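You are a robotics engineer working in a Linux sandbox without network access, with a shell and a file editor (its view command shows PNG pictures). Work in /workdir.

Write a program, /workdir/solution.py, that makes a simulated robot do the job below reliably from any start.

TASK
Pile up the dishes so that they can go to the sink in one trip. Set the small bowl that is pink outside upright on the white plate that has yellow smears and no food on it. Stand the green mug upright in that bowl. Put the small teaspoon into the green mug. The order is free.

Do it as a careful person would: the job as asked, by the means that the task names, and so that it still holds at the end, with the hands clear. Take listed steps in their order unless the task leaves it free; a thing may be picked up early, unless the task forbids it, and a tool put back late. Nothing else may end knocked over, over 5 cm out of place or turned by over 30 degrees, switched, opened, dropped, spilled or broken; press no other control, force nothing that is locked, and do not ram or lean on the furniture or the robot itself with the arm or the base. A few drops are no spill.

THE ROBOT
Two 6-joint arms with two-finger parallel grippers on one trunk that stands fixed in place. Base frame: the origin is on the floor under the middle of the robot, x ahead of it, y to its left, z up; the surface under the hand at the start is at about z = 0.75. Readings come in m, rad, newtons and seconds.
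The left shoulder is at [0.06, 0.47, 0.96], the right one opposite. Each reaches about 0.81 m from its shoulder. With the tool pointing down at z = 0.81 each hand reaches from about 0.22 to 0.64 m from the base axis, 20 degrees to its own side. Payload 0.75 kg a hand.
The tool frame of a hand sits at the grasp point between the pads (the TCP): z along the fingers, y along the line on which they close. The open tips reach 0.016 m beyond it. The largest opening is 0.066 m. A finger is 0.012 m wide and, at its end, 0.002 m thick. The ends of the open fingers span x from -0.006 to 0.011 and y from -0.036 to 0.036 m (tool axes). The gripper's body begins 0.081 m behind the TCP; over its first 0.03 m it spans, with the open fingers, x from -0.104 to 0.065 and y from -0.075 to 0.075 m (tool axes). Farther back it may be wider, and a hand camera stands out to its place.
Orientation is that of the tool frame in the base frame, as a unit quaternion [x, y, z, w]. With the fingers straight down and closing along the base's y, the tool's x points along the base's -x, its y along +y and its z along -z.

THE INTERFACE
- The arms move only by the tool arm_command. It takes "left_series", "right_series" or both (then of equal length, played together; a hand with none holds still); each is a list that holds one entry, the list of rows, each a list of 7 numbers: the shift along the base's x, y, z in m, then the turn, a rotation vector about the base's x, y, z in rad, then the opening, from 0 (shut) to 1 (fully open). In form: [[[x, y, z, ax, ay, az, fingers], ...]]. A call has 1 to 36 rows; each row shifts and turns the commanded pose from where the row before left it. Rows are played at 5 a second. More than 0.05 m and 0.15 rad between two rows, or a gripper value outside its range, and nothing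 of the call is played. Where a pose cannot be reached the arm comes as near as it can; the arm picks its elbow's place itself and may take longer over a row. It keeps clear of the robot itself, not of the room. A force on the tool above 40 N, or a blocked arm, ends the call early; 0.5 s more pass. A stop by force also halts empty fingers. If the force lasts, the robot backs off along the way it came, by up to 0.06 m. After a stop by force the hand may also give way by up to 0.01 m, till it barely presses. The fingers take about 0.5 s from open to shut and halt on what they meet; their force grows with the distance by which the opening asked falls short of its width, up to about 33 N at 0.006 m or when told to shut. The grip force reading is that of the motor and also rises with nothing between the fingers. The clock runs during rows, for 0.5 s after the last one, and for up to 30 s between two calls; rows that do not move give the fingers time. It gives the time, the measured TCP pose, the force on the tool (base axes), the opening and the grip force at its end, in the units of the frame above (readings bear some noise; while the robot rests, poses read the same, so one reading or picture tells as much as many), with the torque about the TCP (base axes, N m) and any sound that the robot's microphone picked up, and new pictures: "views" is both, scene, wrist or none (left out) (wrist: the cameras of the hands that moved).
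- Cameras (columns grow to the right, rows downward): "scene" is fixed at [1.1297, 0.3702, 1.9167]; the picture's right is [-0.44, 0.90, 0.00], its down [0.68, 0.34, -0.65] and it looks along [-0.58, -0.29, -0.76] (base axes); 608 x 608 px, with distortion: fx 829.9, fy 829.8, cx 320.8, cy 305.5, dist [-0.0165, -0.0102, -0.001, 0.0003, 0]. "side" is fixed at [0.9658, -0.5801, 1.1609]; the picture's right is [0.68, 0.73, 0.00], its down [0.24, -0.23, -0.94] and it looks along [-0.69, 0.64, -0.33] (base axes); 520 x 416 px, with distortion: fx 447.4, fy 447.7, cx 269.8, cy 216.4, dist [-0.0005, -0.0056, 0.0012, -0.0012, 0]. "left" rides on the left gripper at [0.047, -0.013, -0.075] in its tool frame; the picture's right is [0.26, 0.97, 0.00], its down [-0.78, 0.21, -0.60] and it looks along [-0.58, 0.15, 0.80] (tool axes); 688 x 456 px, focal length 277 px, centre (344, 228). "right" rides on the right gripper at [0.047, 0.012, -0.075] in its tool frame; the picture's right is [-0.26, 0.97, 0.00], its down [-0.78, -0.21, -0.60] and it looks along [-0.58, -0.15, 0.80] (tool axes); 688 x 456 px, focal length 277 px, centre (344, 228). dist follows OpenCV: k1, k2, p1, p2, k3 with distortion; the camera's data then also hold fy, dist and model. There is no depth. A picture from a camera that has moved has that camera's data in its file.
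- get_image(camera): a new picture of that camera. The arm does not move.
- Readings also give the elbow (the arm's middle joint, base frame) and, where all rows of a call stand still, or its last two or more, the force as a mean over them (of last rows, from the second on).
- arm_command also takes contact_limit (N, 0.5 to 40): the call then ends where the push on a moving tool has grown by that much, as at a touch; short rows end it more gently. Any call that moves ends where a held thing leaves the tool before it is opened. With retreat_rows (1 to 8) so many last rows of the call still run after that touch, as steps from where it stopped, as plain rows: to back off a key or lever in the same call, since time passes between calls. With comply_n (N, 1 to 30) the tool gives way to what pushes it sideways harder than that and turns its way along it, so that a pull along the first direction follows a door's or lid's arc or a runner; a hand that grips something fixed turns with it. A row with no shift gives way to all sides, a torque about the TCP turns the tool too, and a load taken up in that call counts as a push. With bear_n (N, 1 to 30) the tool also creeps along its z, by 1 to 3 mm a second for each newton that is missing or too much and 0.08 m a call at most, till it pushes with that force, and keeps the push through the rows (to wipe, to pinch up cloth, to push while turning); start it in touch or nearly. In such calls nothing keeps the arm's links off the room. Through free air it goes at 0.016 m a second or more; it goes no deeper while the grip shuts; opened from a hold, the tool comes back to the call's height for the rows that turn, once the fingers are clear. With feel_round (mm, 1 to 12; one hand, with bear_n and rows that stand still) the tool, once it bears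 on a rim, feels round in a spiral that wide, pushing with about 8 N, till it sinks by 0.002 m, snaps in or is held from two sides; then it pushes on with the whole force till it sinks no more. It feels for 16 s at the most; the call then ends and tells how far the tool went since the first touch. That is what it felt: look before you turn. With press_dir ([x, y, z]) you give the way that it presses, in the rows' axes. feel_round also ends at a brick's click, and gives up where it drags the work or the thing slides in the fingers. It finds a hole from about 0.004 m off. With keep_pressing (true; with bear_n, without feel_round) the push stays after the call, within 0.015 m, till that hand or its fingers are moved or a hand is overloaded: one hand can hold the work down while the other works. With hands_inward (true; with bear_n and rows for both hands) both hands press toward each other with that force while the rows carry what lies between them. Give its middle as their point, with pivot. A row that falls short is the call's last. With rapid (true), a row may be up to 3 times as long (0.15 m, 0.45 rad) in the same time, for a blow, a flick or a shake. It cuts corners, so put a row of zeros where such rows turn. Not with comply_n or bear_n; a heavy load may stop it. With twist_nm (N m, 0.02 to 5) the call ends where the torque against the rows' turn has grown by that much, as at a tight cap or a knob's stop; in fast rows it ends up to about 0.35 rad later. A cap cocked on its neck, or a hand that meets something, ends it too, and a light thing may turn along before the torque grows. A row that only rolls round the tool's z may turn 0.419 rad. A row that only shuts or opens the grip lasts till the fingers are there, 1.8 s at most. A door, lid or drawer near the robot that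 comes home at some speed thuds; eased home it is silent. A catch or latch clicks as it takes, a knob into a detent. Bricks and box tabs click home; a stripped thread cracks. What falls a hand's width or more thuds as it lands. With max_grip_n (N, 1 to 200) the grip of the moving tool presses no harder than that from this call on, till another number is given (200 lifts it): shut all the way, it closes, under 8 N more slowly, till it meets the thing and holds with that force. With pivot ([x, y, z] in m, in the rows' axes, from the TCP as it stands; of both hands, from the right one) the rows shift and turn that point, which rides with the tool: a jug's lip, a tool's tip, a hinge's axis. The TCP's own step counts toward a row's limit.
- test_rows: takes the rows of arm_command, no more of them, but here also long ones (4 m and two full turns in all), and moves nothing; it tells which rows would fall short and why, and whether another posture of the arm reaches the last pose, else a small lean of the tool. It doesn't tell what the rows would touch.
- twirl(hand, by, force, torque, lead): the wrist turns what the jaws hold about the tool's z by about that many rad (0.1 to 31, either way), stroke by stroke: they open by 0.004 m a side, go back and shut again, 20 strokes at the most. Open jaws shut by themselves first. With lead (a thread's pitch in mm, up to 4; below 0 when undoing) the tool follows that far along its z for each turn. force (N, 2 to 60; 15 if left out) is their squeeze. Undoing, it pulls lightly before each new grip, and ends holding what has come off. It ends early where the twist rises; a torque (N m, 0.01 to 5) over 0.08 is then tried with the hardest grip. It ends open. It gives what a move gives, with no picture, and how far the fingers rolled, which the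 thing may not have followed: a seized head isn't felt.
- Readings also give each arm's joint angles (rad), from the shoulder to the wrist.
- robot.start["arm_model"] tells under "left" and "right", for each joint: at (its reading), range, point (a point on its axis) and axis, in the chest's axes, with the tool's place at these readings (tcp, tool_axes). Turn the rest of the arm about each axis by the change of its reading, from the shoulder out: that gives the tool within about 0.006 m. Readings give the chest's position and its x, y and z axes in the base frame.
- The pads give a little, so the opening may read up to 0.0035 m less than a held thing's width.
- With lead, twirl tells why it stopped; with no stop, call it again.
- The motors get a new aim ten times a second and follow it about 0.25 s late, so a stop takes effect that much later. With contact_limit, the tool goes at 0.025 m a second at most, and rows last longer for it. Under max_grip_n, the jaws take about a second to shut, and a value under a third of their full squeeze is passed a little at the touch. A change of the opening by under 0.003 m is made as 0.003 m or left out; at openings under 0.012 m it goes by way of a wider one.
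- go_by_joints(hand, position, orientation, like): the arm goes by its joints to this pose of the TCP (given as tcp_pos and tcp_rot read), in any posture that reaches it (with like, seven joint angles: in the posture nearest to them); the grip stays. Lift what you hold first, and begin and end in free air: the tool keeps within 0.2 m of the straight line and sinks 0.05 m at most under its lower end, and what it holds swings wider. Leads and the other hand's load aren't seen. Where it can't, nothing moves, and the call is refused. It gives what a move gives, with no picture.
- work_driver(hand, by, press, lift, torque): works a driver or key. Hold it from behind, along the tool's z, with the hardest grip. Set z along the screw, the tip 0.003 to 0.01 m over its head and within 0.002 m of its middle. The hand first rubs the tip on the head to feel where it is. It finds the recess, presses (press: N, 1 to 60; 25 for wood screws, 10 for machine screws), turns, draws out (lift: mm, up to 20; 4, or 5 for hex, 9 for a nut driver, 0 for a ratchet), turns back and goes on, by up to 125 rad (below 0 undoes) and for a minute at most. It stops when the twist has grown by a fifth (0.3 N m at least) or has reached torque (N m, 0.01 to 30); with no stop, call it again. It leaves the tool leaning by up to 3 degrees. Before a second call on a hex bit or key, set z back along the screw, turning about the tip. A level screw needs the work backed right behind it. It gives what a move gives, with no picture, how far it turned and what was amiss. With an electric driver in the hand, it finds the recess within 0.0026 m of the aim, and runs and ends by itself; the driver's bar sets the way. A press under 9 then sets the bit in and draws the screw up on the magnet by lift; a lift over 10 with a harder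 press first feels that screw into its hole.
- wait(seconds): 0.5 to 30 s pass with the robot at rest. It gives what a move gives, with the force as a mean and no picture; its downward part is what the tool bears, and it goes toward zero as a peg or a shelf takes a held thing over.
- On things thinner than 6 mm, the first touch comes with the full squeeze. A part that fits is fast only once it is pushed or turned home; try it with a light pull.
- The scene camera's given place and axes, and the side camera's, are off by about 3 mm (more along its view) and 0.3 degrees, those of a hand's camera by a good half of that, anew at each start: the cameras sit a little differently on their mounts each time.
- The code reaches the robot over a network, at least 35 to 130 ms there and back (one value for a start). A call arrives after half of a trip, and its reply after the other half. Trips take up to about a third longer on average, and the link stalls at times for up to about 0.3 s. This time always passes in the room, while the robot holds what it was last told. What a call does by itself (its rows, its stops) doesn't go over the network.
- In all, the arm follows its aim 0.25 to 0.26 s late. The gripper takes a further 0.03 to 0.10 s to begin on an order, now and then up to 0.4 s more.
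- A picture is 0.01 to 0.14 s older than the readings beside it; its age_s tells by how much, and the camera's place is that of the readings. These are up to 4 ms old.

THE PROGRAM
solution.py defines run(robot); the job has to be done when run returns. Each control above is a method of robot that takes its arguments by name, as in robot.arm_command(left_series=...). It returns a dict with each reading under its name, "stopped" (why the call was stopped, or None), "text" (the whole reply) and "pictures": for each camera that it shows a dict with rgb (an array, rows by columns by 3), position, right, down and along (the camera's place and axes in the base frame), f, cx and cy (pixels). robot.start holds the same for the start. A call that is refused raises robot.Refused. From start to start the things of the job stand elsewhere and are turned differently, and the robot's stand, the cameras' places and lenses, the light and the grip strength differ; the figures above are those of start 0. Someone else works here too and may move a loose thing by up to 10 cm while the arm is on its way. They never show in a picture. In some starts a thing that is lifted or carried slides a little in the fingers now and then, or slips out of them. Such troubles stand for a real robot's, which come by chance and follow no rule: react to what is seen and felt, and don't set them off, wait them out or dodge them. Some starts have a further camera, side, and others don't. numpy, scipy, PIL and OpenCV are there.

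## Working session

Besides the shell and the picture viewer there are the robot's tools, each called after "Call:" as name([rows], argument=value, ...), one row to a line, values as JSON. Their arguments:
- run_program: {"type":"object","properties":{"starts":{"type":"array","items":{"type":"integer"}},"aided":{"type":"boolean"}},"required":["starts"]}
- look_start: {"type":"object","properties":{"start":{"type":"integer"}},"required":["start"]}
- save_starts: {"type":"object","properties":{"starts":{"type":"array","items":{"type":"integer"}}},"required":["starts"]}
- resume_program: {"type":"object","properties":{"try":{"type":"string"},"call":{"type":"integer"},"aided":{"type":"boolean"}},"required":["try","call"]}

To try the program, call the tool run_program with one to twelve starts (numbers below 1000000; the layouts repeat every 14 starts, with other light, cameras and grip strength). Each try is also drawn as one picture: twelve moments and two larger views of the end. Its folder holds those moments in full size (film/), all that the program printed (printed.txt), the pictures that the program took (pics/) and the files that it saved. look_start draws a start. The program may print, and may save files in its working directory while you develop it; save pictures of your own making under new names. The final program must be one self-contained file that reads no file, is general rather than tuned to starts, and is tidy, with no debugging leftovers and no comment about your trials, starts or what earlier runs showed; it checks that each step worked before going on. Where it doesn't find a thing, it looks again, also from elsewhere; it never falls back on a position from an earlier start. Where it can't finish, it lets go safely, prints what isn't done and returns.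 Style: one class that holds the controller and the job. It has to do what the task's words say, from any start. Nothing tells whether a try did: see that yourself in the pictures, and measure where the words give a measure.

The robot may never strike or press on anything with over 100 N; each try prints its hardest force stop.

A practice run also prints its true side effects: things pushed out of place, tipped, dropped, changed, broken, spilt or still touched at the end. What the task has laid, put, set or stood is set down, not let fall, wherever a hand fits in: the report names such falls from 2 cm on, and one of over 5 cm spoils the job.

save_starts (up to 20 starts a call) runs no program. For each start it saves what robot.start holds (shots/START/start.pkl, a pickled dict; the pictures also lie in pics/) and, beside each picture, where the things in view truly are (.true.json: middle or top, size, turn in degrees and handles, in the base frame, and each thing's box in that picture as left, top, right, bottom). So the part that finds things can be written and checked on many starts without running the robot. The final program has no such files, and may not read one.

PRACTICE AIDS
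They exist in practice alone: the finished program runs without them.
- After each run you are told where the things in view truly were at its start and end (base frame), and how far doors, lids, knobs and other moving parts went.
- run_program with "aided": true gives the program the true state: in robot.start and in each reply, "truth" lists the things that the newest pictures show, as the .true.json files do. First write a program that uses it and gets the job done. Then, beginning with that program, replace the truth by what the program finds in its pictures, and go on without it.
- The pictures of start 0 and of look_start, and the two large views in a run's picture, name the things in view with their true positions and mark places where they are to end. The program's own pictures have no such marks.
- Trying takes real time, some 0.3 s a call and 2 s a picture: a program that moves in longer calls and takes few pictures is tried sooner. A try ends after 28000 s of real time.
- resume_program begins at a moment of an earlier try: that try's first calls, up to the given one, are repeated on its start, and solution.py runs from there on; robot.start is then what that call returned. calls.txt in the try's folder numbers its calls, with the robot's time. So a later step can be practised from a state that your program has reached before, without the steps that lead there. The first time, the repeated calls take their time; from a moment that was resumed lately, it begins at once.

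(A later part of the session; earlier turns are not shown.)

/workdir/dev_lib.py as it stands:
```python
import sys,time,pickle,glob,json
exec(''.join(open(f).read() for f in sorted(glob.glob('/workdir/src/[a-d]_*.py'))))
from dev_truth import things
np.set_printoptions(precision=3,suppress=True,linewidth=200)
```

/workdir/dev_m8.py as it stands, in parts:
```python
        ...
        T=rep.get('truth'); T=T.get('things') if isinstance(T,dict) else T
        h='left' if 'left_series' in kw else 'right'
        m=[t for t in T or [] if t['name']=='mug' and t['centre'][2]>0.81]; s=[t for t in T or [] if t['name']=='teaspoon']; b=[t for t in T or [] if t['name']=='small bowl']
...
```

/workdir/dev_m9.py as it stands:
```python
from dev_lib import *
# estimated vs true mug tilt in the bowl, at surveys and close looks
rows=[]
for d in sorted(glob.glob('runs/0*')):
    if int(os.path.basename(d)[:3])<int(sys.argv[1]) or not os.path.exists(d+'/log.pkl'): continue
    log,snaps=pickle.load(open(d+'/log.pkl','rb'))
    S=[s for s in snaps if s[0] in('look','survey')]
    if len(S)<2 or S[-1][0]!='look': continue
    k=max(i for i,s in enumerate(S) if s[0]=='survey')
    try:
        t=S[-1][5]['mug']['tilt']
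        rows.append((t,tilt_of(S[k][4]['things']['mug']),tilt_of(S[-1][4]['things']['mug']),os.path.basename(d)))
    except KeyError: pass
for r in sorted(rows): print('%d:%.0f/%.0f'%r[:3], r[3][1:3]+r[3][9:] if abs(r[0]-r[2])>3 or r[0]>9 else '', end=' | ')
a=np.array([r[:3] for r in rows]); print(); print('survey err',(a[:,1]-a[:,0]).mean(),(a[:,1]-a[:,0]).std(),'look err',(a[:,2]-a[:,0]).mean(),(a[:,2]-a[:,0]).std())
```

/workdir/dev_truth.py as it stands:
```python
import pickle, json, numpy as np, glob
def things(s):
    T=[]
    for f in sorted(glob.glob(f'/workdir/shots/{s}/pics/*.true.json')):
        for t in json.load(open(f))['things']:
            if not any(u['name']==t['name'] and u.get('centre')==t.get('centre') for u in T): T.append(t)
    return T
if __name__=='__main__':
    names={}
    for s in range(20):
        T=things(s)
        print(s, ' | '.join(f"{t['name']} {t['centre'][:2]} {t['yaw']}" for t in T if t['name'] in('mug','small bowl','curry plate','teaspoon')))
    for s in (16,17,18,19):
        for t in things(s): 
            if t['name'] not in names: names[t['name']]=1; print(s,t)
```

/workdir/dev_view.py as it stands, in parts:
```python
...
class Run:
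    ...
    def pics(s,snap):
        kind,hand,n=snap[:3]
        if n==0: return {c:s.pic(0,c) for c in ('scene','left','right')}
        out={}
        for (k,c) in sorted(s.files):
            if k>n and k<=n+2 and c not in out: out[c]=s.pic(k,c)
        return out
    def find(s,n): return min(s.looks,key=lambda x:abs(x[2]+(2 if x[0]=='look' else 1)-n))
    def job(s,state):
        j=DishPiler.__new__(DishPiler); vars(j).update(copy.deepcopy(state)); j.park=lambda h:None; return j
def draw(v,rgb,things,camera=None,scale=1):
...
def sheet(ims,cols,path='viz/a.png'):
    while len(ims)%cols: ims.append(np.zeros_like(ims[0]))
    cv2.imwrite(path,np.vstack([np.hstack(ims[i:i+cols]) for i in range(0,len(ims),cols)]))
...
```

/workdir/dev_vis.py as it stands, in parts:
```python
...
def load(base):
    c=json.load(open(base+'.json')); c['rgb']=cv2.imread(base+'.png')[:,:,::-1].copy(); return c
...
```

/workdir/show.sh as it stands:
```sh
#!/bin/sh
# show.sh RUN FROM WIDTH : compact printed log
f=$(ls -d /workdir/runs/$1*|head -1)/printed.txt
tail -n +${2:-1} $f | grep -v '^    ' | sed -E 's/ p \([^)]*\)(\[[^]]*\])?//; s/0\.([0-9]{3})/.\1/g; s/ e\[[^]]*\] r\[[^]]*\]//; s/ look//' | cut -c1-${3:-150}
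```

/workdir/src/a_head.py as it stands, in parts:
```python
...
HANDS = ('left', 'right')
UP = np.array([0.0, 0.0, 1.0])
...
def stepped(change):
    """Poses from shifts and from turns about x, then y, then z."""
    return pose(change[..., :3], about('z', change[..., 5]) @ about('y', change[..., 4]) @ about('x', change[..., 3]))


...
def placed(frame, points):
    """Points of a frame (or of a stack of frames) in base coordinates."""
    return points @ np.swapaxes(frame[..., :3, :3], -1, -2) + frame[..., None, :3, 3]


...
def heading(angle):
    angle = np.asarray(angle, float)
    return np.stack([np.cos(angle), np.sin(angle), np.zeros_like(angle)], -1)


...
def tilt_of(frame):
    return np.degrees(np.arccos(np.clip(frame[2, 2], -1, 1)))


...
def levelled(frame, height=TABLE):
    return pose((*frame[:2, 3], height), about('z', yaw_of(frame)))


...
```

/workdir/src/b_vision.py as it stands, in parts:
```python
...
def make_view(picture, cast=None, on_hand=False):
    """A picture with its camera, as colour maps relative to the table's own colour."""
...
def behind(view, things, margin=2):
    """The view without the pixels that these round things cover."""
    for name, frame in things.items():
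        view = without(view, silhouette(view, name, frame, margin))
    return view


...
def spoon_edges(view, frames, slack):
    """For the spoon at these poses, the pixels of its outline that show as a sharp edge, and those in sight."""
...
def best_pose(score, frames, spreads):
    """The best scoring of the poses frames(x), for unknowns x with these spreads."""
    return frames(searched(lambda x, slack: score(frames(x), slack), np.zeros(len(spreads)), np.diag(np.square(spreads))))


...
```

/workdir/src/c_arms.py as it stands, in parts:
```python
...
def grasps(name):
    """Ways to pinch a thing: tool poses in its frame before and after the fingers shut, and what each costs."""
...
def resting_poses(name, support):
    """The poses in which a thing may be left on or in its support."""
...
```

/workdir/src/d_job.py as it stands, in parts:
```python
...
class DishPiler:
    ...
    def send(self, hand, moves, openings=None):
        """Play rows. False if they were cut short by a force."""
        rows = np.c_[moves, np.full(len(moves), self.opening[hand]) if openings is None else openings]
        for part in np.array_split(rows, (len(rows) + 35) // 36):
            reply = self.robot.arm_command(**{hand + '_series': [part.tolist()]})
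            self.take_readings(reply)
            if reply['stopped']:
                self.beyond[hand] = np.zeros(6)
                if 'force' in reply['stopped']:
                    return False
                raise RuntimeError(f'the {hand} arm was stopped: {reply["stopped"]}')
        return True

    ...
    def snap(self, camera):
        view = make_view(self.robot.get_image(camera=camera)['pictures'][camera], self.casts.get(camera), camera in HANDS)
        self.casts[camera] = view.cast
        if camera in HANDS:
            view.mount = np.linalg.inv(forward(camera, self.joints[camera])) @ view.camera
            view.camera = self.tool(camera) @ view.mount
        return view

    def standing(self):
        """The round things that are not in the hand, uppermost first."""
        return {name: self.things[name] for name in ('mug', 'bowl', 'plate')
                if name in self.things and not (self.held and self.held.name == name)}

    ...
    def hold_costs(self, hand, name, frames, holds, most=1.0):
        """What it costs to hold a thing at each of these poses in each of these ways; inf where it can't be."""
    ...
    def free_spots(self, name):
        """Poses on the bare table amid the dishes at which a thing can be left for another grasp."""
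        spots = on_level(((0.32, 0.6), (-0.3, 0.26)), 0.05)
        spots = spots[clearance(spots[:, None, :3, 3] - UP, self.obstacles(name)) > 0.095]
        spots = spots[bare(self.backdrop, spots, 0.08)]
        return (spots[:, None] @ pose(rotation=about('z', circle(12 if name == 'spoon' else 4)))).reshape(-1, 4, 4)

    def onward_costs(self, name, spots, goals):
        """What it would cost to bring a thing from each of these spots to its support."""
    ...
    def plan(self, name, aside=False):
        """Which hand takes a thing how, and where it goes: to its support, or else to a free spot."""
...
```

```bash
cd /workdir && sed -i 's/^import sys,time/import os,sys,time/' dev_lib.py && python dev_m9.py 14; cat dev_m1.py | head -30; cat dev_m3.py | head -30
```

```text
0:0/0  | 1:3/3  | 1:7/4 1448 | 2:0/1  | 2:1/3  | 2:1/1  | 2:2/2  | 2:2/4  | 2:3/3  | 2:3/3  | 2:3/4  | 2:4/3  | 2:5/3  | 2:5/8 1442 | 2:6/2  | 2:6/2  | 2:6/6 2598 | 3:2/2  | 3:2/1  | 3:2/3  | 3:3/2  | 3:3/3  | 3:3/3  | 3:3/3  | 3:4/4  | 3:5/4  | 3:5/5  | 4:2/2  | 4:2/2  | 4:2/2  | 4:2/2  | 4:2/6  | 4:3/1  | 4:3/4  | 4:4/4  | 4:6/6  | 4:8/8 28118 | 5:1/2 1555 | 5:2/2 1451 | 5:2/1 28117 | 5:2/2  | 5:3/3  | 5:3/6  | 5:5/0 1654 | 5:5/5  | 5:6/4  | 6:6/2 1664 | 6:6/6  | 6:7/5  | 6:7/7  | 6:8/6  | 6:8/7  | 7:5/4  | 7:5/5  | 7:5/5  | 7:7/7  | 8:4/4 2597 | 8:5/4 25104 | 8:6/5  | 8:6/5 25105 | 8:10/9  | 9:6/6  | 9:8/6 1676 | 10:5/4 1647 | 10:8/8 1563 | 10:10/4 2596 | 11:7/7 1674 | 11:10/10 1562 | 13:12/10 28114 | 53:47/47 1666 | 
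survey err -0.3598695490880582 2.300214195446343 look err -0.836547332441608 2.4184106493412445
from dev_view import *
R=Run('012_start6')
for n,name,kw,rep in R.log:
    if 62<=n<=75 or 100<=n<=111:
        T=rep.get('truth'); T=T.get('things') if isinstance(T,dict) else T
        d={t['name']:t for t in T or [] if t['name']=='small bowl' or (t['name']=='mug' and t['centre'][0]<0.5)}
        if 'mug' in d and 'small bowl' in d and name!='get_image': print(n,d['mug']['centre'],d['mug']['yaw'],d['mug']['tilt'],d['mug']['foot_top_z'],d['small bowl']['centre'],d['small bowl']['tilt'],rep.get('left_finger_gap'),rep.get('left_tcp_pos'),np.round(rep.get('left_contact_force')))
sheet([panel(R,R.find(n),gain=1.25) for n in (64,74,77,102)],2)
from dev_view import *
class Rob:
    def __init__(s,P): s.P=P
    def get_image(s,camera): return {'pictures':{camera:s.P[camera]}}
def cases(minrun):
    for d in sorted(glob.glob('runs/*/log.pkl')):
        tag=d.split('/')[1]
        if int(tag[:3])<minrun: continue
        R=Run(tag); last=None
        for sn in R.looks:
            kind,hand,n,before,after,T=sn
            if kind!='survey' or 'mug' not in T or 'bowl' not in T: continue
            if np.hypot(*np.subtract(T['mug']['centre'],T['bowl']['centre'])[:2])>0.04: continue
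            key=(T['mug']['centre'],T['mug']['tilt'])
            if key==last: continue
            last=key; yield tag,R,sn
def fix(j,T):
    if 'mug' in j.things:
        d=(T['mug']['yaw']-np.degrees(yaw_of(j.things['mug']))+180)%360-180
        if abs(d)>30: j.things['mug']=j.things['mug']@pose(rotation=about('z',np.radians(d))); j.handle_votes=3*np.cos(circle(72)); print('fixed',end=' ')
def err(j,T):
    m,b=j.things['mug'],j.things['bowl']
    eb=placed(b,np.array([[0,0,.031]]))[0]-T['bowl']['centre']
    em=placed(m,np.array([[.019,0,.0475]]))[0]-T['mug']['centre']
    eh=placed(m,np.array([[.072,0,.055]]))[0]-T['mug']['handles'][0]
    dy=(np.degrees(yaw_of(m))-T['mug']['yaw']+180)%360-180
    return np.r_[(em-eb)*1000,(eh-eb)[2]*1000,dy].round()
if __name__=='__main__':
    E=[]
    for tag,R,sn in cases(int(sys.argv[1])):
```

```bash
cd /workdir && cat > dev_m10.py <<'EOF'
from dev_lib import *
rows=[]
for d in sorted(glob.glob('runs/0*')):
    if int(os.path.basename(d)[:3])<int(sys.argv[1]) or not os.path.exists(d+'/log.pkl'): continue
    log,snaps=pickle.load(open(d+'/log.pkl','rb')); seq=[]
    for n,name,kw,rep in log:
        T=rep.get('truth'); T=T.get('things') if isinstance(T,dict) else T
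        if name!='arm_command' or not T: continue
        m=[t for t in T if t['name']=='mug' and t['centre'][0]<0.5]; b=[t for t in T if t['name']=='small bowl']
        if not m or not b: continue
        h='left' if 'left_series' in kw else 'right'
        seq.append((n,m[0],b[0],rep[h+'_finger_gap'],h,rep))
    for i in range(4,len(seq)-1):
        n,m,b,g,h,rep=seq[i]
        if seq[i-1][3]<0.012 and g>0.025 and 0.812<m['centre'][2]<0.83 and seq[i-1][4]==h and abs(seq[i-1][5][h+'_tcp_pos'][2]-0.855)<0.025 and np.hypot(*np.subtract(m['centre'],b['centre'])[:2])<0.03:
            def rel(m,b):
                y=np.radians(m['yaw']); o=np.subtract(m['centre'],b['centre']); return (o@heading(y)-0.019)*1000,o@heading(y+np.pi/2)*1000
            k=i-1
            while k>0 and seq[k][1]['centre'][2]<0.828 and i-k<9: k-=1
            if seq[k][1]['centre'][2]<0.828: continue
            pre=seq[k]; last=seq[i-1]; aft=seq[i+1]
            tool=np.array(last[5][h+'_tcp_pos'])-m['centre']+0.019*heading(np.radians(m['yaw']))
            side=(np.degrees(np.arctan2(tool[1],tool[0]))-m['yaw']+180)%360-180
            rows.append((aft[1]['tilt'],os.path.basename(d),*rel(pre[1],pre[2]),pre[1]['tilt'],*rel(last[1],last[2]),last[1]['tilt'],*rel(aft[1],aft[2]),side,aft[1]['centre'][2]))
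for r in sorted(rows): print('T%2d %-12s above(%4.0f %3.0f T%2d) landed(%4.0f %3.0f T%2d) after(%4.0f %3.0f) grip%5.0f z%.3f'%(r[0],r[1][1:3]+'_'+r[1][9:],*r[2:]))
pickle.dump(rows,open('/tmp/m10.pkl','wb'))
EOF
python dev_m10.py 14
```

```text
T 1 14_43        above( -12   0 T 1) landed( -11   1 T 1) after( -11   1) grip  -69 z0.821
T 1 14_48        above( -12   3 T 3) landed( -10  -1 T 2) after( -10  -0) grip  161 z0.821
T 1 16_82        above( -13   0 T 1) landed( -10  -0 T 1) after( -10  -1) grip -117 z0.821
T 1 25_102       above( -10   3 T 4) landed( -10   3 T 4) after( -11   1) grip   48 z0.822
T 2 14_45        above( -10   2 T 2) landed( -10   1 T 2) after( -10   1) grip  155 z0.821
T 2 14_46        above( -10  -0 T 1) landed( -10   1 T 2) after( -10   1) grip  -66 z0.821
T 2 14_47        above(  -8  -2 T 3) landed( -10   1 T 3) after( -10   1) grip  104 z0.821
T 2 14_50        above(  -9  -2 T 1) landed( -10  -2 T 2) after( -11  -3) grip  -69 z0.821
T 2 15_58        above( -10   1 T 2) landed( -10   0 T 2) after(  -9   0) grip  -99 z0.821
T 2 15_59        above( -13  -2 T 3) landed( -10   0 T 2) after( -10   0) grip  123 z0.821
T 2 17_83        above( -16  -5 T 3) landed( -15  -3 T 1) after( -10  -2) grip -162 z0.821
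T 2 17_91        above( -14   2 T 0) landed( -11  -1 T 2) after( -11  -0) grip  116 z0.821
T 2 25_95        above( -16  -2 T 1) landed( -10   3 T 1) after( -10   3) grip -148 z0.822
T 2 25_98        above( -10  -3 T 3) landed( -10  -3 T 4) after(  -8  -1) grip -144 z0.821
T 2 28_107       above(  -9  -1 T 2) landed( -10  -3 T 2) after( -10  -3) grip   64 z0.821
T 2 28_109       above( -11   2 T 0) landed( -12   2 T 0) after( -11   1) grip -150 z0.821
T 3 14_53        above( -14  -5 T 1) landed( -10  -1 T 2) after( -10  -1) grip -145 z0.821
T 3 15_44        above( -12   0 T 2) landed(  -9  -2 T 3) after(  -9  -2) grip   94 z0.821
T 3 15_60        above( -11  -0 T 3) landed( -10   2 T 3) after( -10   2) grip -171 z0.821
T 3 15_61        above(  -9  -2 T 3) landed( -10  -1 T 3) after(  -9  -1) grip  104 z0.821
T 3 15_63        above( -12   1 T 2) landed( -10   1 T 4) after( -10   1) grip  111 z0.821
T 3 16_72        above( -10  -2 T 2) landed( -10   0 T 3) after( -10   1) grip   99 z0.821
T 3 16_77        above( -14  -1 T 2) landed(  -9  -2 T 3) after(  -9  -2) grip  150 z0.821
T 3 17_88        above( -11   1 T 3) landed(  -9   1 T 3) after(  -9   1) grip  170 z0.821
T 3 17_89        above( -12  -0 T 3) landed( -10  -1 T 3) after( -10  -1) grip  106 z0.821
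T 3 25_100       above( -13   0 T 2) landed( -11  -0 T 3) after( -11  -0) grip   90 z0.821
T 3 25_104       above( -11   1 T 2) landed(  -9  -2 T 3) after(  -9  -2) grip  154 z0.821
T 3 25_106       above(  -1 -12 T 4) landed( -11  -1 T 5) after( -11  -0) grip  -70 z0.821
T 3 25_99        above( -15   1 T 2) landed(  -9  -1 T 3) after(  -9  -1) grip  -79 z0.821
T 3 28_115       above( -14  -2 T 3) landed( -12  -3 T 3) after( -10  -2) grip  -49 z0.821
T 3 28_116       above( -13  -3 T 2) landed( -10   1 T 3) after( -11  -1) grip -170 z0.821
T 4 14_42        above( -16  -4 T 3) landed( -11  -2 T 3) after( -11  -2) grip -108 z0.821
T 4 14_49        above( -13   1 T 2) landed( -11  -0 T 4) after( -11  -0) grip  114 z0.821
T 4 14_52        above( -12  -0 T 3) landed( -11   0 T 4) after( -11   0) grip  -63 z0.821
T 4 15_56        above( -16  -1 T 4) landed( -12   0 T 4) after( -11  -1) grip -116 z0.822
T 4 15_62        above( -11  -2 T 3) landed( -10  -2 T 4) after( -10  -2) grip  150 z0.821
T 4 16_70        above( -11  -1 T 2) landed( -11   0 T 4) after( -11   0) grip  -92 z0.822
T 4 16_74        above(  -9   4 T 3) landed(  -9   2 T 4) after( -10   2) grip -166 z0.821
T 4 17_85        above( -14  -1 T 1) landed( -11  -2 T 4) after( -11  -2) grip  -77 z0.821
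T 4 17_86        above( -11  -2 T 1) landed( -10  -1 T 4) after( -10  -1) grip  104 z0.821
T 4 17_87        above( -15  -1 T 2) landed( -10  -1 T 4) after( -10  -1) grip  147 z0.821
T 4 17_94        above( -13  -3 T 3) landed(  -9  -1 T 4) after(  -9  -1) grip  -94 z0.820
T 4 28_113       above( -14  -4 T 2) landed( -12  -3 T 4) after( -12  -3) grip  -65 z0.821
T 5 14_51        above( -11  -0 T 4) landed( -10   0 T 4) after(  -9   0) grip  162 z0.821
T 5 15_55        above( -15  -1 T 4) landed( -11   1 T 5) after( -11   1) grip -144 z0.821
T 5 15_57        above( -12  -1 T 2) landed( -11  -2 T 5) after( -11  -2) grip  -76 z0.821
T 5 16_54        above( -10   2 T 3) landed( -10   1 T 4) after( -10   0) grip  -89 z0.822
T 5 25_101       above( -13  -2 T 3) landed( -10   2 T 5) after( -10   2) grip  122 z0.821
T 5 25_103       above( -11   1 T 3) landed(  -8   1 T 4) after(  -8   1) grip   97 z0.820
T 5 25_105       above( -14  -3 T 3) landed( -13  -1 T 3) after( -10   1) grip  148 z0.821
T 5 28_117       above( -14  -1 T 5) landed( -14  -2 T 5) after(  -9   0) grip  112 z0.821
T 6 15_47        above(  -9  -3 T 3) landed(  -9  -3 T 4) after(  -9  -0) grip  108 z0.821
T 6 15_54        above( -11   2 T 3) landed( -11   1 T 5) after( -11   1) grip  -88 z0.821
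T 6 15_58        above( -12  -3 T 1) landed( -10  -2 T 5) after(  -9  -2) grip   99 z0.821
T 6 16_64        above( -11  -2 T 3) landed( -11  -2 T 8) after( -11  -0) grip  -68 z0.821
T 6 16_75        above( -10  -5 T 3) landed(  -8  -5 T 4) after(  -9  -1) grip  113 z0.821
T 6 17_84        above( -16   3 T 4) landed( -12   2 T 6) after( -12   2) grip -125 z0.822
T 6 17_90        above( -15   2 T 1) landed(  -9  -2 T 4) after(  -9   0) grip  156 z0.821
T 6 17_93        above( -11  -2 T 2) landed(  -9   0 T 6) after(  -9   0) grip   86 z0.821
T 6 24_92        above( -10  -6 T 3) landed( -12  -2 T 6) after( -11  -2) grip  -59 z0.821
T 6 25_96        above( -12   1 T 3) landed( -12   2 T 6) after( -12   2) grip  -83 z0.821
T 6 25_98        above( -15   1 T 5) landed( -12   3 T 5) after( -11   3) grip -123 z0.821
T 6 28_108       above( -14  -1 T 2) landed( -11  -1 T 6) after( -11  -1) grip  -69 z0.821
T 6 28_110       above( -12   2 T 3) landed( -10   2 T 6) after( -10   1) grip  -90 z0.821
T 6 28_111       above( -14   4 T 4) landed( -11   5 T 4) after( -11   3) grip -149 z0.822
T 6 28_112       above( -15   2 T 6) landed( -12   1 T 6) after( -12   1) grip -109 z0.821
T 7 16_76        above( -11  -0 T 2) landed( -11  -2 T 4) after( -11  -0) grip  138 z0.821
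T 8 25_97        above( -13   3 T 3) landed( -11   4 T 3) after( -10   1) grip -156 z0.821
T 8 28_114       above(  -8  -4 T 1) landed(  -9  -2 T 4) after( -10   1) grip  108 z0.821
T 9 16_68        above( -12  -1 T 4) landed( -11   3 T 6) after( -10  -1) grip  -88 z0.821
T10 16_47        above(  -8  -1 T 3) landed(  -9  -2 T 3) after(  -7   1) grip   81 z0.819
T10 16_66        above( -11   3 T 2) landed( -10   2 T 5) after( -10   1) grip  -82 z0.821
T11 25_102       above(  -6   3 T 2) landed(  -8   2 T 3) after(  -8   0) grip  -85 z0.820
T12 14_44        above(   1   4 T10) landed(  -1   6 T13) after(  -7   2) grip   93 z0.819
```

```bash
cd /workdir && for s in 110 113 116 115; do echo == $s; ./show.sh 028_start$s 1 130 | grep -E 'PLAN|Trouble|STOPPED|SLIDE|UNDONE|SURVEY' ; done
```

```text
== 110
3 8s SURVEY m (.519 -.049 .750 t0)[4 -4 0 T0] b (.437 .151 .750 t0)[5 -3 -0 T0] s (.660 -.123 .750 t0)[7 -2 0 T0]
UNDONE ['bowl', 'mug', 'spoon']
PLAN bowl left 0.04 direct elbow 1.87 tilt 20 20 
33 52s SURVEY m (.519 -.049 .750 t0)[4 -4 0 T0] b (.296 -.090 .755 t0)[3 -1 -0 T0] s (.660 -.123 .750 t0)[7 -2 0 T0]
UNDONE ['mug', 'spoon']
PLAN mug right 1.65 direct elbow 1.15 tilt 30 30 
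70 100s SURVEY m (.301 -.074 .775 t5)[2 -3 1 T6] b (.299 -.084 .755 t0)[3 -1 0 T0] s (.659 -.123 .750 t0)[6 -2 0 T0]
UNDONE ['spoon']
PLAN spoon right 1.85 direct elbow 0.95 tilt 36 36 along -33 skew 15
93 STOPPED stopped in row 1 (right hand): the held thing left the tool; the comma
93 SLIDE spoon [ 23. -17.  21.] g.0000 T5 z.757
Trouble: the right arm was stopped: stopped in row 1 (right hand): the held thing left the tool; the commanded pose is now the mea
98 141s SURVEY m (.300 -.075 .774 t5)[1 -3 1 T6] b (.300 -.084 .755 t0)[4 -1 0 T0] s (.652 -.133 .750 t0)[5 -2 0 T5]
UNDONE ['spoon']
PLAN spoon right 1.78 direct elbow 1.05 tilt 36 36 along -33 skew 15
122 SLIDE spoon [ 2. -6. 12.] g.0014 T97 z1.001
144 206s SURVEY m (.301 -.074 .774 t5)[1 -3 -0 T7] b (.299 -.084 .755 t0)[3 -1 0 T0]
UNDONE []
== 113
3 8s SURVEY m (.626 -.056 .750 t0)[37 25 0 T0] b (.323 .139 .750 t0)[7 1 -0 T0] s (.624 -.233 .750 t0)[11 4 0 T0]
UNDONE ['bowl', 'mug', 'spoon']
PLAN bowl right 0.07 direct elbow 1.07 tilt 20 20 
35 55s SURVEY m (.626 -.056 .750 t0)[37 25 0 T0] b (.354 -.150 .755 t0)[7 3 0 T0] s (.624 -.233 .750 t0)[11 4 0 T0]
UNDONE ['mug', 'spoon']
PLAN mug right 4.59 direct elbow 1.00 tilt 45 45 
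Trouble: the fingers do not get round the mug
51 82s SURVEY m (.626 -.056 .750 t0)[7 3 0 T0] b (.355 -.150 .755 t0)[8 3 0 T0] s (.624 -.233 .750 t0)[11 4 0 T0]
UNDONE ['mug', 'spoon']
PLAN mug right 2.68 direct elbow 1.04 tilt 40 40 
64 SLIDE mug [ 4. 16. 15.] g.0113 T26 z.811
67 STOPPED stopped in row 21 (right hand): the force on the tool passed its limit
67 SLIDE mug [  1. -16.   4.] g.0046 T5 z.812
68 STOPPED stopped in row 3 (right hand): the force on the tool passed its limit 
69 STOPPED stopped in row 3 (right hand): the force on the tool passed its limit 
70 STOPPED stopped in row 5 (right hand): the force on the tool passed its limit 
71 STOPPED stopped in row 5 (right hand): the force on the tool passed its limit 
72 STOPPED stopped in row 11 (right hand): the held thing left the tool; the comm
72 SLIDE mug [ 6.  9. 50.] g.0000 T0 z.797
Trouble: the right arm was stopped: stopped in row 11 (right hand): the held thing left the tool; the commanded pose is now the me
77 125s SURVEY m (.565 -.041 .750 t0)[8 2 0 T0] b (.354 -.150 .755 t0)[7 3 0 T0] s (.624 -.233 .750 t0)[11 4 0 T0]
UNDONE ['mug', 'spoon']
PLAN mug right 1.74 direct elbow 1.13 tilt 30 30 
115 176s SURVEY m (.354 -.134 .775 t3)[5 -0 1 T4] b (.355 -.145 .755 t0)[7 3 0 T0] s (.624 -.233 .750 t0)[11 4 0 T0]
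UNDONE ['spoon']
PLAN spoon right 0.90 direct elbow 1.23 tilt 27 45 along -33 skew 0
141 SLIDE spoon [ 4. -6.  9.] g.0073 T73 z1.002
159 239s SURVEY m (.357 -.130 .775 t4)[7 2 0 T4] b (.356 -.145 .755 t0)[8 3 0 T0]
UNDONE []
== 116
3 8s SURVEY m (.595 .128 .750 t0)[6 -3 1 T0] b (.419 .218 .750 t0)[7 -0 -0 T0] s (.548 -.086 .750 t0)[7 1 0 T0]
UNDONE ['bowl', 'mug', 'spoon']
PLAN bowl left 0.01 direct elbow 1.88 tilt 20 20 
34 51s SURVEY m (.595 .128 .750 t0)[6 -3 1 T0] b (.361 -.025 .755 t0)[7 1 -0 T0] s (.548 -.086 .750 t0)[7 1 0 T0]
UNDONE ['mug', 'spoon']
PLAN mug left 1.64 direct elbow 1.13 tilt 30 30 
50 SLIDE mug [ 0. -8. -1.] g.0054 T3 z.899
74 103s SURVEY m (.366 -.016 .773 t1)[8 -1 -1 T3] b (.361 -.026 .755 t0)[7 0 -0 T0] s (.548 -.086 .750 t0)[7 1 0 T0]
UNDONE ['spoon']
Trouble: no hand can bring the spoon to the mug
75 103s SURVEY m (.366 -.015 .773 t2)[8 -1 -1 T3] b (.361 -.026 .755 t0)[7 0 -0 T0] s (.562 -.087 .750 t0)[21 0 0 T0]
UNDONE ['spoon']
Trouble: no hand can bring the spoon to the mug
76 103s SURVEY m (.365 -.018 .774 t1)[8 -3 0 T3] b (.361 -.026 .755 t0)[7 0 -0 T0] s (.528 -.086 .750 t0)[-13 1 0 T0]
UNDONE ['spoon']
PLAN spoon right 5.34 direct elbow 1.09 tilt 9 63 along -33 skew 45
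PLAN spoon right 2.73 direct elbow 0.89 tilt 9 63 along -33 skew 0
Trouble: the spoon is not where it was
102 161s SURVEY m (.366 -.017 .773 t0)[8 -2 -0 T3] b (.361 -.026 .755 t0)[7 0 -0 T0] s (.549 -.084 .750 t0)[8 3 0 T0]
UNDONE ['spoon']
PLAN spoon right 3.25 direct elbow 0.93 tilt 9 63 along -33 skew -15
Trouble: the spoon is not where it was
119 199s SURVEY m (.364 -.017 .773 t1)[6 -1 -1 T3] b (.361 -.026 .755 t0)[7 0 -0 T0] s (.576 -.086 .750 t0)[35 1 0 T0]
UNDONE ['spoon']
Trouble: no hand can bring the spoon to the mug
120 199s SURVEY m (.366 -.017 .772 t1)[7 -1 -1 T3] b (.361 -.026 .755 t0)[7 0 -0 T0]
UNDONE ['spoon']
Trouble: the spoon was not found
163 289s SURVEY m (.363 -.017 .773 t1)[5 -1 -1 T3] b (.361 -.026 .755 t0)[7 0 -0 T0] s (.548 -.086 .750 t0)[7 1 0 T0]
UNDONE ['spoon']
PLAN spoon right 13.35 direct elbow 0.71 tilt 18 90 along -50 skew 30
Trouble: the spoon cannot be carried to its place
188 STOPPED stopped in row 3 (right hand): the force on the tool passed its limit 
189 STOPPED stopped in row 4 (right hand): the force on the tool passed its limit 
204 353s SURVEY m (.362 -.016 .773 t2)[5 -0 -1 T3] b (.361 -.026 .755 t0)[7 0 -0 T0] s (.552 -.103 .750 t0)[7 0 0 T5]
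UNDONE ['spoon']
PLAN spoon right 12.48 direct elbow 0.69 tilt 18 90 along -50 skew 0
227 SLIDE spoon [-10.  -5.  -1.] g.0078 T73 z.979
244 422s SURVEY m (.362 -.018 .772 t2)[4 -1 -1 T3] b (.361 -.026 .755 t0)[7 0 -0 T0]
UNDONE []
== 115
3 8s SURVEY m (.521 .156 .750 t0)[-1 -7 0 T0] b (.275 .172 .750 t0)[-2 -7 0 T0] s (.628 -.219 .750 t0)[-8 -12 0 T0]
UNDONE ['bowl', 'mug', 'spoon']
PLAN bowl right 0.14 direct elbow 1.04 tilt 20 20 
20 SLIDE bowl [-4.  8. -0.] g.0097 T7 z.847
38 59s SURVEY m (.521 .156 .750 t0)[-1 -7 0 T0] b (.362 -.140 .755 t0)[-6 -10 0 T0] s (.629 -.219 .750 t0)[-7 -12 0 T0]
UNDONE ['mug', 'spoon']
PLAN mug left 3.51 direct elbow 1.65 tilt 40 40 
74 104s SURVEY m (.525 .157 .750 t0)[-2 -10 0 T0] b (.362 -.140 .755 t0)[-6 -10 0 T0] s (.628 -.219 .750 t0)[-8 -12 0 T0]
UNDONE ['mug', 'spoon']
PLAN mug left 2.38 direct elbow 1.67 tilt 35 35 
104 150s SURVEY m (.365 -.156 .773 t3)[-11 -11 -2 T3] b (.362 -.143 .755 t0)[-6 -10 0 T0] s (.629 -.219 .750 t0)[-7 -12 0 T0]
UNDONE ['spoon']
PLAN spoon right 5.89 relay elbow 0.93 tilt 27 27 along -24 skew 0
141 205s SURVEY m (.365 -.157 .773 t4)[-10 -11 -1 T3] b (.362 -.143 .755 t0)[-6 -10 0 T0] s (.469 -.301 .750 t0)[-4 -9 0 T13]
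UNDONE ['spoon']
PLAN spoon right 1.11 direct elbow 1.19 tilt 18 90 along -33 skew 0
165 SLIDE spoon [ -6. -15.   6.] g.0013 T124 z.907
166 SLIDE spoon [12. -3.  4.] g.0013 T101 z1.003
183 271s SURVEY m (.365 -.155 .773 t3)[-10 -10 -1 T3] b (.363 -.143 .755 t0)[-5 -10 0 T0]
UNDONE []
```

```bash
cd /workdir && ./show.sh 028_start116 1 170 | sed -n '/^74 /,/^204/p'; cat dev_view.py | head -60
```

```text
74 103s SURVEY m (.366 -.016 .773 t1)[8 -1 -1 T3] b (.361 -.026 .755 t0)[7 0 -0 T0] s (.548 -.086 .750 t0)[7 1 0 T0]
UNDONE ['spoon']
Trouble: no hand can bring the spoon to the mug
75 103s SURVEY m (.366 -.015 .773 t2)[8 -1 -1 T3] b (.361 -.026 .755 t0)[7 0 -0 T0] s (.562 -.087 .750 t0)[21 0 0 T0]
UNDONE ['spoon']
Trouble: no hand can bring the spoon to the mug
76 103s SURVEY m (.365 -.018 .774 t1)[8 -3 0 T3] b (.361 -.026 .755 t0)[7 0 -0 T0] s (.528 -.086 .750 t0)[-13 1 0 T0]
UNDONE ['spoon']
PLAN spoon right 5.34 direct elbow 1.09 tilt 9 63 along -33 skew 45
79 116s r S:bmp W:bmp g.0660 s (.528 -.086 .750 t0)[-13 1 0 T0]
81 123s sight z.858 s (.560 -.089 .753 t1)[19 -2 3 T0]
PLAN spoon right 2.73 direct elbow 0.89 tilt 9 63 along -33 skew 0
84 129s r S:bmp W:bmp g.0660 s (.560 -.089 .753 t1)[19 -2 3 T0]
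87 139s sight z.861 s (.564 -.088 .746 t1)[23 -1 -4 T0]
89 142s sight z.792 s (.562 -.089 .743 t0)[21 -2 -7 T0]
96 land [20.5 16.  10.9  7.9  7.   6.9  7. ]
97 150s sight z.767 s (.562 -.089 .743 t0)[21 -2 -7 T0]
Trouble: the spoon is not where it was
102 161s SURVEY m (.366 -.017 .773 t0)[8 -2 -0 T3] b (.361 -.026 .755 t0)[7 0 -0 T0] s (.549 -.084 .750 t0)[8 3 0 T0]
UNDONE ['spoon']
PLAN spoon right 3.25 direct elbow 0.93 tilt 9 63 along -33 skew -15
106 171s r S:bmp W:bmp g.0654 s (.549 -.084 .750 t0)[8 3 0 T0]
109 182s sight z.857 s (.562 -.079 .754 t2)[21 8 4 T0]
111 184s sight z.797 s (.562 -.089 .743 t3)[21 -2 -7 T0]
114 188s sight z.788 s (.562 -.089 .743 t3)[21 -2 -7 T0]
Trouble: the spoon is not where it was
119 199s SURVEY m (.364 -.017 .773 t1)[6 -1 -1 T3] b (.361 -.026 .755 t0)[7 0 -0 T0] s (.576 -.086 .750 t0)[35 1 0 T0]
UNDONE ['spoon']
Trouble: no hand can bring the spoon to the mug
120 199s SURVEY m (.366 -.017 .772 t1)[7 -1 -1 T3] b (.361 -.026 .755 t0)[7 0 -0 T0]
123 206s l S:bmp W:bmp g.0657 
126 208s l S:bmp W:bmp g.0657 
129 211s l S:bmp W:bmp g.0657 
UNDONE ['spoon']
133 220s r S:bmp W:bp g.0654 
136 224s r S:bmp W:bmp g.0654 
140 233s l S:bmp W:bmp g.0657 
143 236s l S:bmp W:p g.0657 
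147 245s r S:bmp W:bp g.0654 
150 250s r S:bmp W:bmp g.0654 
154 266s l S:bmp W:bmp g.0657 
158 279s l S:bmp W: g.0657 
Trouble: the spoon was not found
163 289s SURVEY m (.363 -.017 .773 t1)[5 -1 -1 T3] b (.361 -.026 .755 t0)[7 0 -0 T0] s (.548 -.086 .750 t0)[7 1 0 T0]
UNDONE ['spoon']
PLAN spoon right 13.35 direct elbow 0.71 tilt 18 90 along -50 skew 30
166 298s r S:bmp W:bmp g.0654 s (.548 -.086 .750 t0)[7 1 0 T0]
168 306s sight z.854 s (.549 -.085 .748 t1)[8 1 -2 T0]
170 308s sight z.789 s (.551 -.085 .747 t0)[10 2 -3 T0]
177 land [19.6 15.6 10.7  7.5  6.3  5.1  5.2]
178 316s sight z.767 s (.549 -.088 .749 t4)[8 -1 -1 T0]
183 322s r S:bmp W: g.0021 s* (.560 -.113 .777 t3)[6 2 -3 T87]
Trouble: the spoon cannot be carried to its place
187 326s r S:bmp W: g.0021 s* (.560 -.112 .804 t4)[5 2 -4 T87]
188 STOPPED stopped in row 3 (right hand): the force on the tool passed its limit 
189 STOPPED stopped in row 4 (right hand): the force on the tool passed its limit 
193 333s r S:bmp W: g.0021 s* (.558 -.113 .778 t4)[6 1 -3 T86]
196 336s r S:bmp W: g.0021 s* (.558 -.112 .773 t4)[6 1 -3 T86]
200 land [10.2  5.9  2.9  0.1]
204 353s SURVEY m (.362 -.016 .773 t2)[5 -0 -1 T3] b (.361 -.026 .755 t0)[7 0 -0 T0] s (.552 -.103 .750 t0)[7 0 0 T5]
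from dev_lib import *
from PIL import Image
import copy
class Run:
    def __init__(s,tag):
        s.dir=glob.glob(f'/workdir/runs/{tag}*')[0]; s.log,s.snaps=pickle.load(open(s.dir+'/log.pkl','rb'))
        s.files={}; 
        nums={c:sorted(glob.glob(f'{s.dir}/pics/*_{c}.png')) for c in ('scene','left','right','side')}
        for n,name,kw,rep in s.log:
            for c in rep['pictures']: s.files[n,c]=nums[c].pop(0)
        s.looks=[x for x in s.snaps if x[0] in('look','survey')]
    def pic(s,n,c):
        rep=[e for e in s.log if e[0]==n][0][3]
        return dict(rep['pictures'][c],rgb=np.array(Image.open(s.files[n,c]).convert('RGB')))
    def pics(s,snap):
        kind,hand,n=snap[:3]
        if n==0: return {c:s.pic(0,c) for c in ('scene','left','right')}
        out={}
        for (k,c) in sorted(s.files):
            if k>n and k<=n+2 and c not in out: out[c]=s.pic(k,c)
        return out
    def find(s,n): return min(s.looks,key=lambda x:abs(x[2]+(2 if x[0]=='look' else 1)-n))
    def job(s,state):
        j=DishPiler.__new__(DishPiler); vars(j).update(copy.deepcopy(state)); j.park=lambda h:None; return j
def draw(v,rgb,things,camera=None,scale=1):
    camera=v.camera if camera is None else camera
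    im=cv2.resize(np.ascontiguousarray(rgb[:,:,::-1]),None,fx=scale,fy=scale,interpolation=cv2.INTER_CUBIC)
    for n,f in things.items():
        if n=='spoon': P=spoon_points(SPOON[:,0],(-1,1))
        else:
            P=outline(v,n,f,camera,40)[0]
            if n=='mug': P=np.r_[P,np.insert(HANDLE,1,0.0,axis=1)]
        for u in project(v,placed(f,P),camera):
            if abs(u).max()<3000: cv2.circle(im,tuple(int(round(a)) for a in (u+0.5)*scale-0.5),1,(255,255,0),-1)
    return im
def panel(R,snap,state=None,gain=1.0):
    kind,hand,n,before,after,truth=snap; st=state or after; P=R.pics(snap); j=R.job(st)
    v=make_view(P['scene']); im=draw(v,P['scene']['rgb'],j.things,scale=1.5)
    c=project(v,(j.tool(hand)[:3,3] if hand else j.things.get('plate',pose((0.4,0,0.8)))[:3,3]+(0.08,0,0.03))[None])[0]*1.5
    a=cv2.getRectSubPix(im,(342,342),(float(c[0]),float(c[1])))
    if hand:
        w=make_view(P[hand]); cam=j.tool(hand)@np.linalg.inv(forward(hand,j.joints[hand]))@w.camera
        b=draw(w,P[hand]['rgb'],j.things,cam,0.75)
    else: b=cv2.resize(P['scene']['rgb'][133:,:,::-1],(516,342))
    out=np.hstack([a,b]); out=np.clip(out*gain,0,255).astype(np.uint8); cv2.putText(out,str(n+(2 if hand else 1)),(4,18),0,0.6,(0,255,255),2); return out
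def sheet(ims,cols,path='viz/a.png'):
    while len(ims)%cols: ims.append(np.zeros_like(ims[0]))
    cv2.imwrite(path,np.vstack([np.hstack(ims[i:i+cols]) for i in range(0,len(ims),cols)]))
if __name__=='__main__':
    R=Run(sys.argv[1]); sheet([panel(R,R.find(int(n)),gain=1.25) for n in sys.argv[2:]],2)
```

View /workdir/runs/028_start116/film.png

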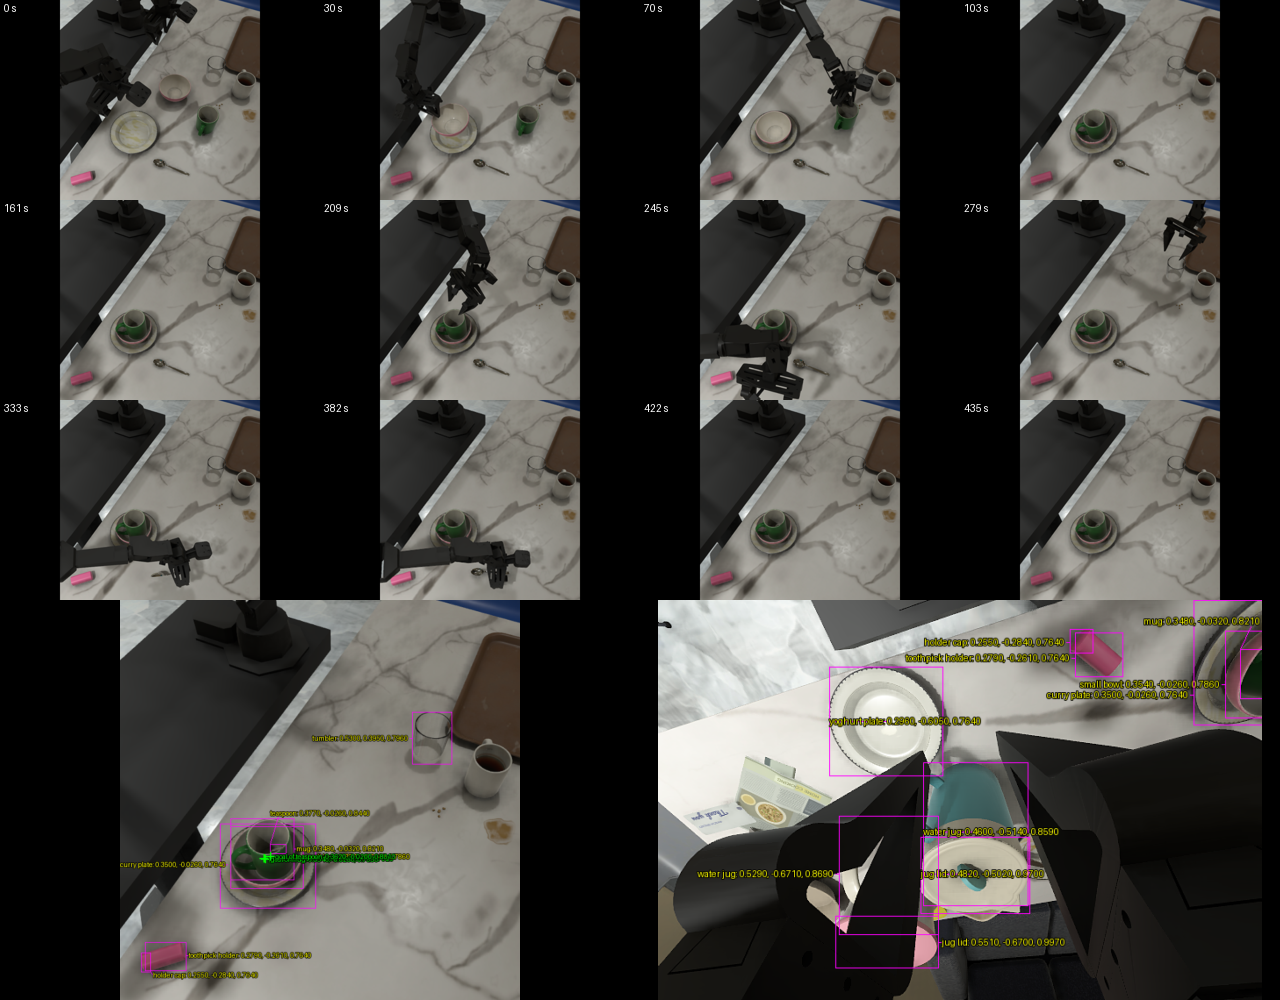

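```bash
cd /workdir && cat > dev_g1.py <<'EOF'
from dev_view import *
R=Run(sys.argv[1]); sn=R.find(int(sys.argv[2])); j=R.job(sn[4]); j.backdrop=make_view(R.pics(sn)['scene'])
print(j.clutter, j.error, j.things['spoon'])
name='spoon'; takes,holds,risks=grasps(name)
for hand in HANDS:
    c,jo=j.hold_costs(hand,name,j.things[name][None],takes); c=c[0]
    print(hand,'usable',np.isfinite(c).sum())
    for i in np.argsort(c+0.5*risks)[:8]:
        print('  %.1f risk %.1f along %.0f tilt %.0f'%(c[i],risks[i],1000*placed(holds[i],0.016*UP[None])[0,0],180-tilt_of(takes[i])),jo[0,i])
spots=j.free_spots(name); print('spots',len(spots)/12,np.unique(spots[:,:2,3].round(3),axis=0).tolist())
goals=resting_poses(name,j.things['mug'])
if len(spots): print(np.sort(j.onward_costs(name,spots,goals))[:10])
try: p=j.plan(name); print(p.cost,p.direct,p.hand)
except RuntimeError as e: print(e)
EOF
python dev_g1.py 028_start116 74
```

```text
[[ 0.     0.     0.07   2.   ]
 [ 0.536  0.394  0.05   0.85 ]
 [ 0.676  0.359  0.05   0.85 ]
 [ 0.266 -0.276  0.05   0.785]
 [ 0.674  0.414  0.05   0.785]] {'left': array([ 0.005, -0.01 , -0.001,  0.018, -0.023, -0.044]), 'right': array([-0.   , -0.   , -0.006,  0.   ,  0.   ,  0.   ])} [[-0.998  0.07   0.     0.548]
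 [-0.07  -0.998  0.    -0.086]
 [ 0.     0.     1.     0.75 ]
 [ 0.     0.     0.     1.   ]]
left usable 0
  inf risk 7.0 along -50 tilt 45 [-0.77   1.378  0.311 -0.114  2.237  3.022]
  inf risk 7.0 along -50 tilt 45 [-0.77   1.378  0.311 -0.114  2.237 -0.119]
  inf risk 6.7 along -50 tilt 36 [-0.772  1.355  0.311 -0.096  2.104  3.029]
  inf risk 6.7 along -50 tilt 36 [-0.772  1.355  0.311 -0.096  2.104 -0.112]
  inf risk 6.4 along -50 tilt 27 [-0.774  1.336  0.311 -0.079  1.967  3.033]
  inf risk 6.4 along -50 tilt 27 [-0.774  1.336  0.311 -0.079  1.967 -0.108]
  inf risk 6.2 along -50 tilt 18 [-0.778  1.32   0.311 -0.063  1.826  3.034]
  inf risk 6.2 along -50 tilt 18 [-0.778  1.32   0.311 -0.063  1.826 -0.107]
right usable 94
  0.3 risk 1.7 along -33 tilt 27 [ 0.646  0.969  1.052 -0.039  0.651  0.078]
  1.2 risk 1.0 along -33 tilt 36 [ 0.803  1.089  0.87  -0.666  0.924  1.337]
  1.7 risk 0.3 along -33 tilt 27 [ 0.731  1.044  0.898 -0.379  0.854  0.862]
  1.3 risk 1.2 along -5 tilt 18 [ 0.727  1.034  0.873 -0.227  0.995  0.759]
  0.3 risk 3.2 along -41 tilt 27 [ 0.638  0.996  0.997 -0.032  0.678  0.065]
  0.8 risk 2.4 along -24 tilt 27 [ 0.655  0.94   1.11  -0.048  0.621  0.094]
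  1.9 risk 0.7 along -33 tilt 27 [ 0.691  0.989  1.009 -0.247  0.713  0.512]
  1.3 risk 2.2 along -24 tilt 18 [ 0.652  1.051  0.839 -0.022  0.939  0.069]
spots 17.0 [[0.32, 0.2], [0.32, 0.25], [0.37, 0.2], [0.37, 0.25], [0.42, 0.2], [0.42, 0.25], [0.47, 0.15], [0.47, 0.2], [0.47, 0.25], [0.52, 0.1], [0.52, 0.15], [0.52, 0.2], [0.52, 0.25], [0.57, -0.0], [0.57, 0.05], [0.57, 0.1], [0.57, 0.15]]
[0.328 0.328 0.328 0.328 0.328 0.328 0.328 0.328 0.328 0.328]
no hand can bring the spoon to the mug
```

```bash
cd /workdir && cat > dev_g2.py <<'EOF'
from dev_view import *
R=Run(sys.argv[1]); ims=[]
for sn in R.snaps:
    if sn[0]=='sight' and str(sn[2]+1) in sys.argv[2:]:
        kind,hand,n,before,after,T=sn; j=R.job(before); P=R.pics(sn)
        class Rob:
            def get_image(s,camera): return {'pictures':{camera:P[camera]}}
        j.robot=Rob(); v=behind(j.snap(hand),j.standing(),4)
        hk=j.tool(hand)[2,3]<0.775
        spreads = (0.014, 0.012, 0.002 if hk else 0.006, 0.06, 0.05, 0.07)
        def score(frames, slack):
            shown, in_sight = spoon_edges(v, frames, slack)
            return (shown - 0.5 * in_sight) / 400
        fr=levelled(j.things['spoon']); f=best_pose(score, lambda x: fr @ stepped(x), spreads)
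        print(n+1,spoon_edges(v,f,2),f[:3,3])
        ims.append(draw(v,P[hand]['rgb'],{'spoon':f}))
sheet(ims,2)
EOF
python dev_g2.py 028_start116 89 97 111 114
```

```text
89 (np.float64(402.8491660906007), np.float64(540.0538377949537)) [ 0.562 -0.089  0.743]
97 (np.float64(337.6089497773329), np.float64(491.71413846852226)) [ 0.557 -0.087  0.75 ]
111 (np.float64(389.689874281197), np.float64(524.8019690696314)) [ 0.562 -0.089  0.743]
114 (np.float64(370.59199662480114), np.float64(547.2474391790097)) [ 0.561 -0.087  0.746]
```

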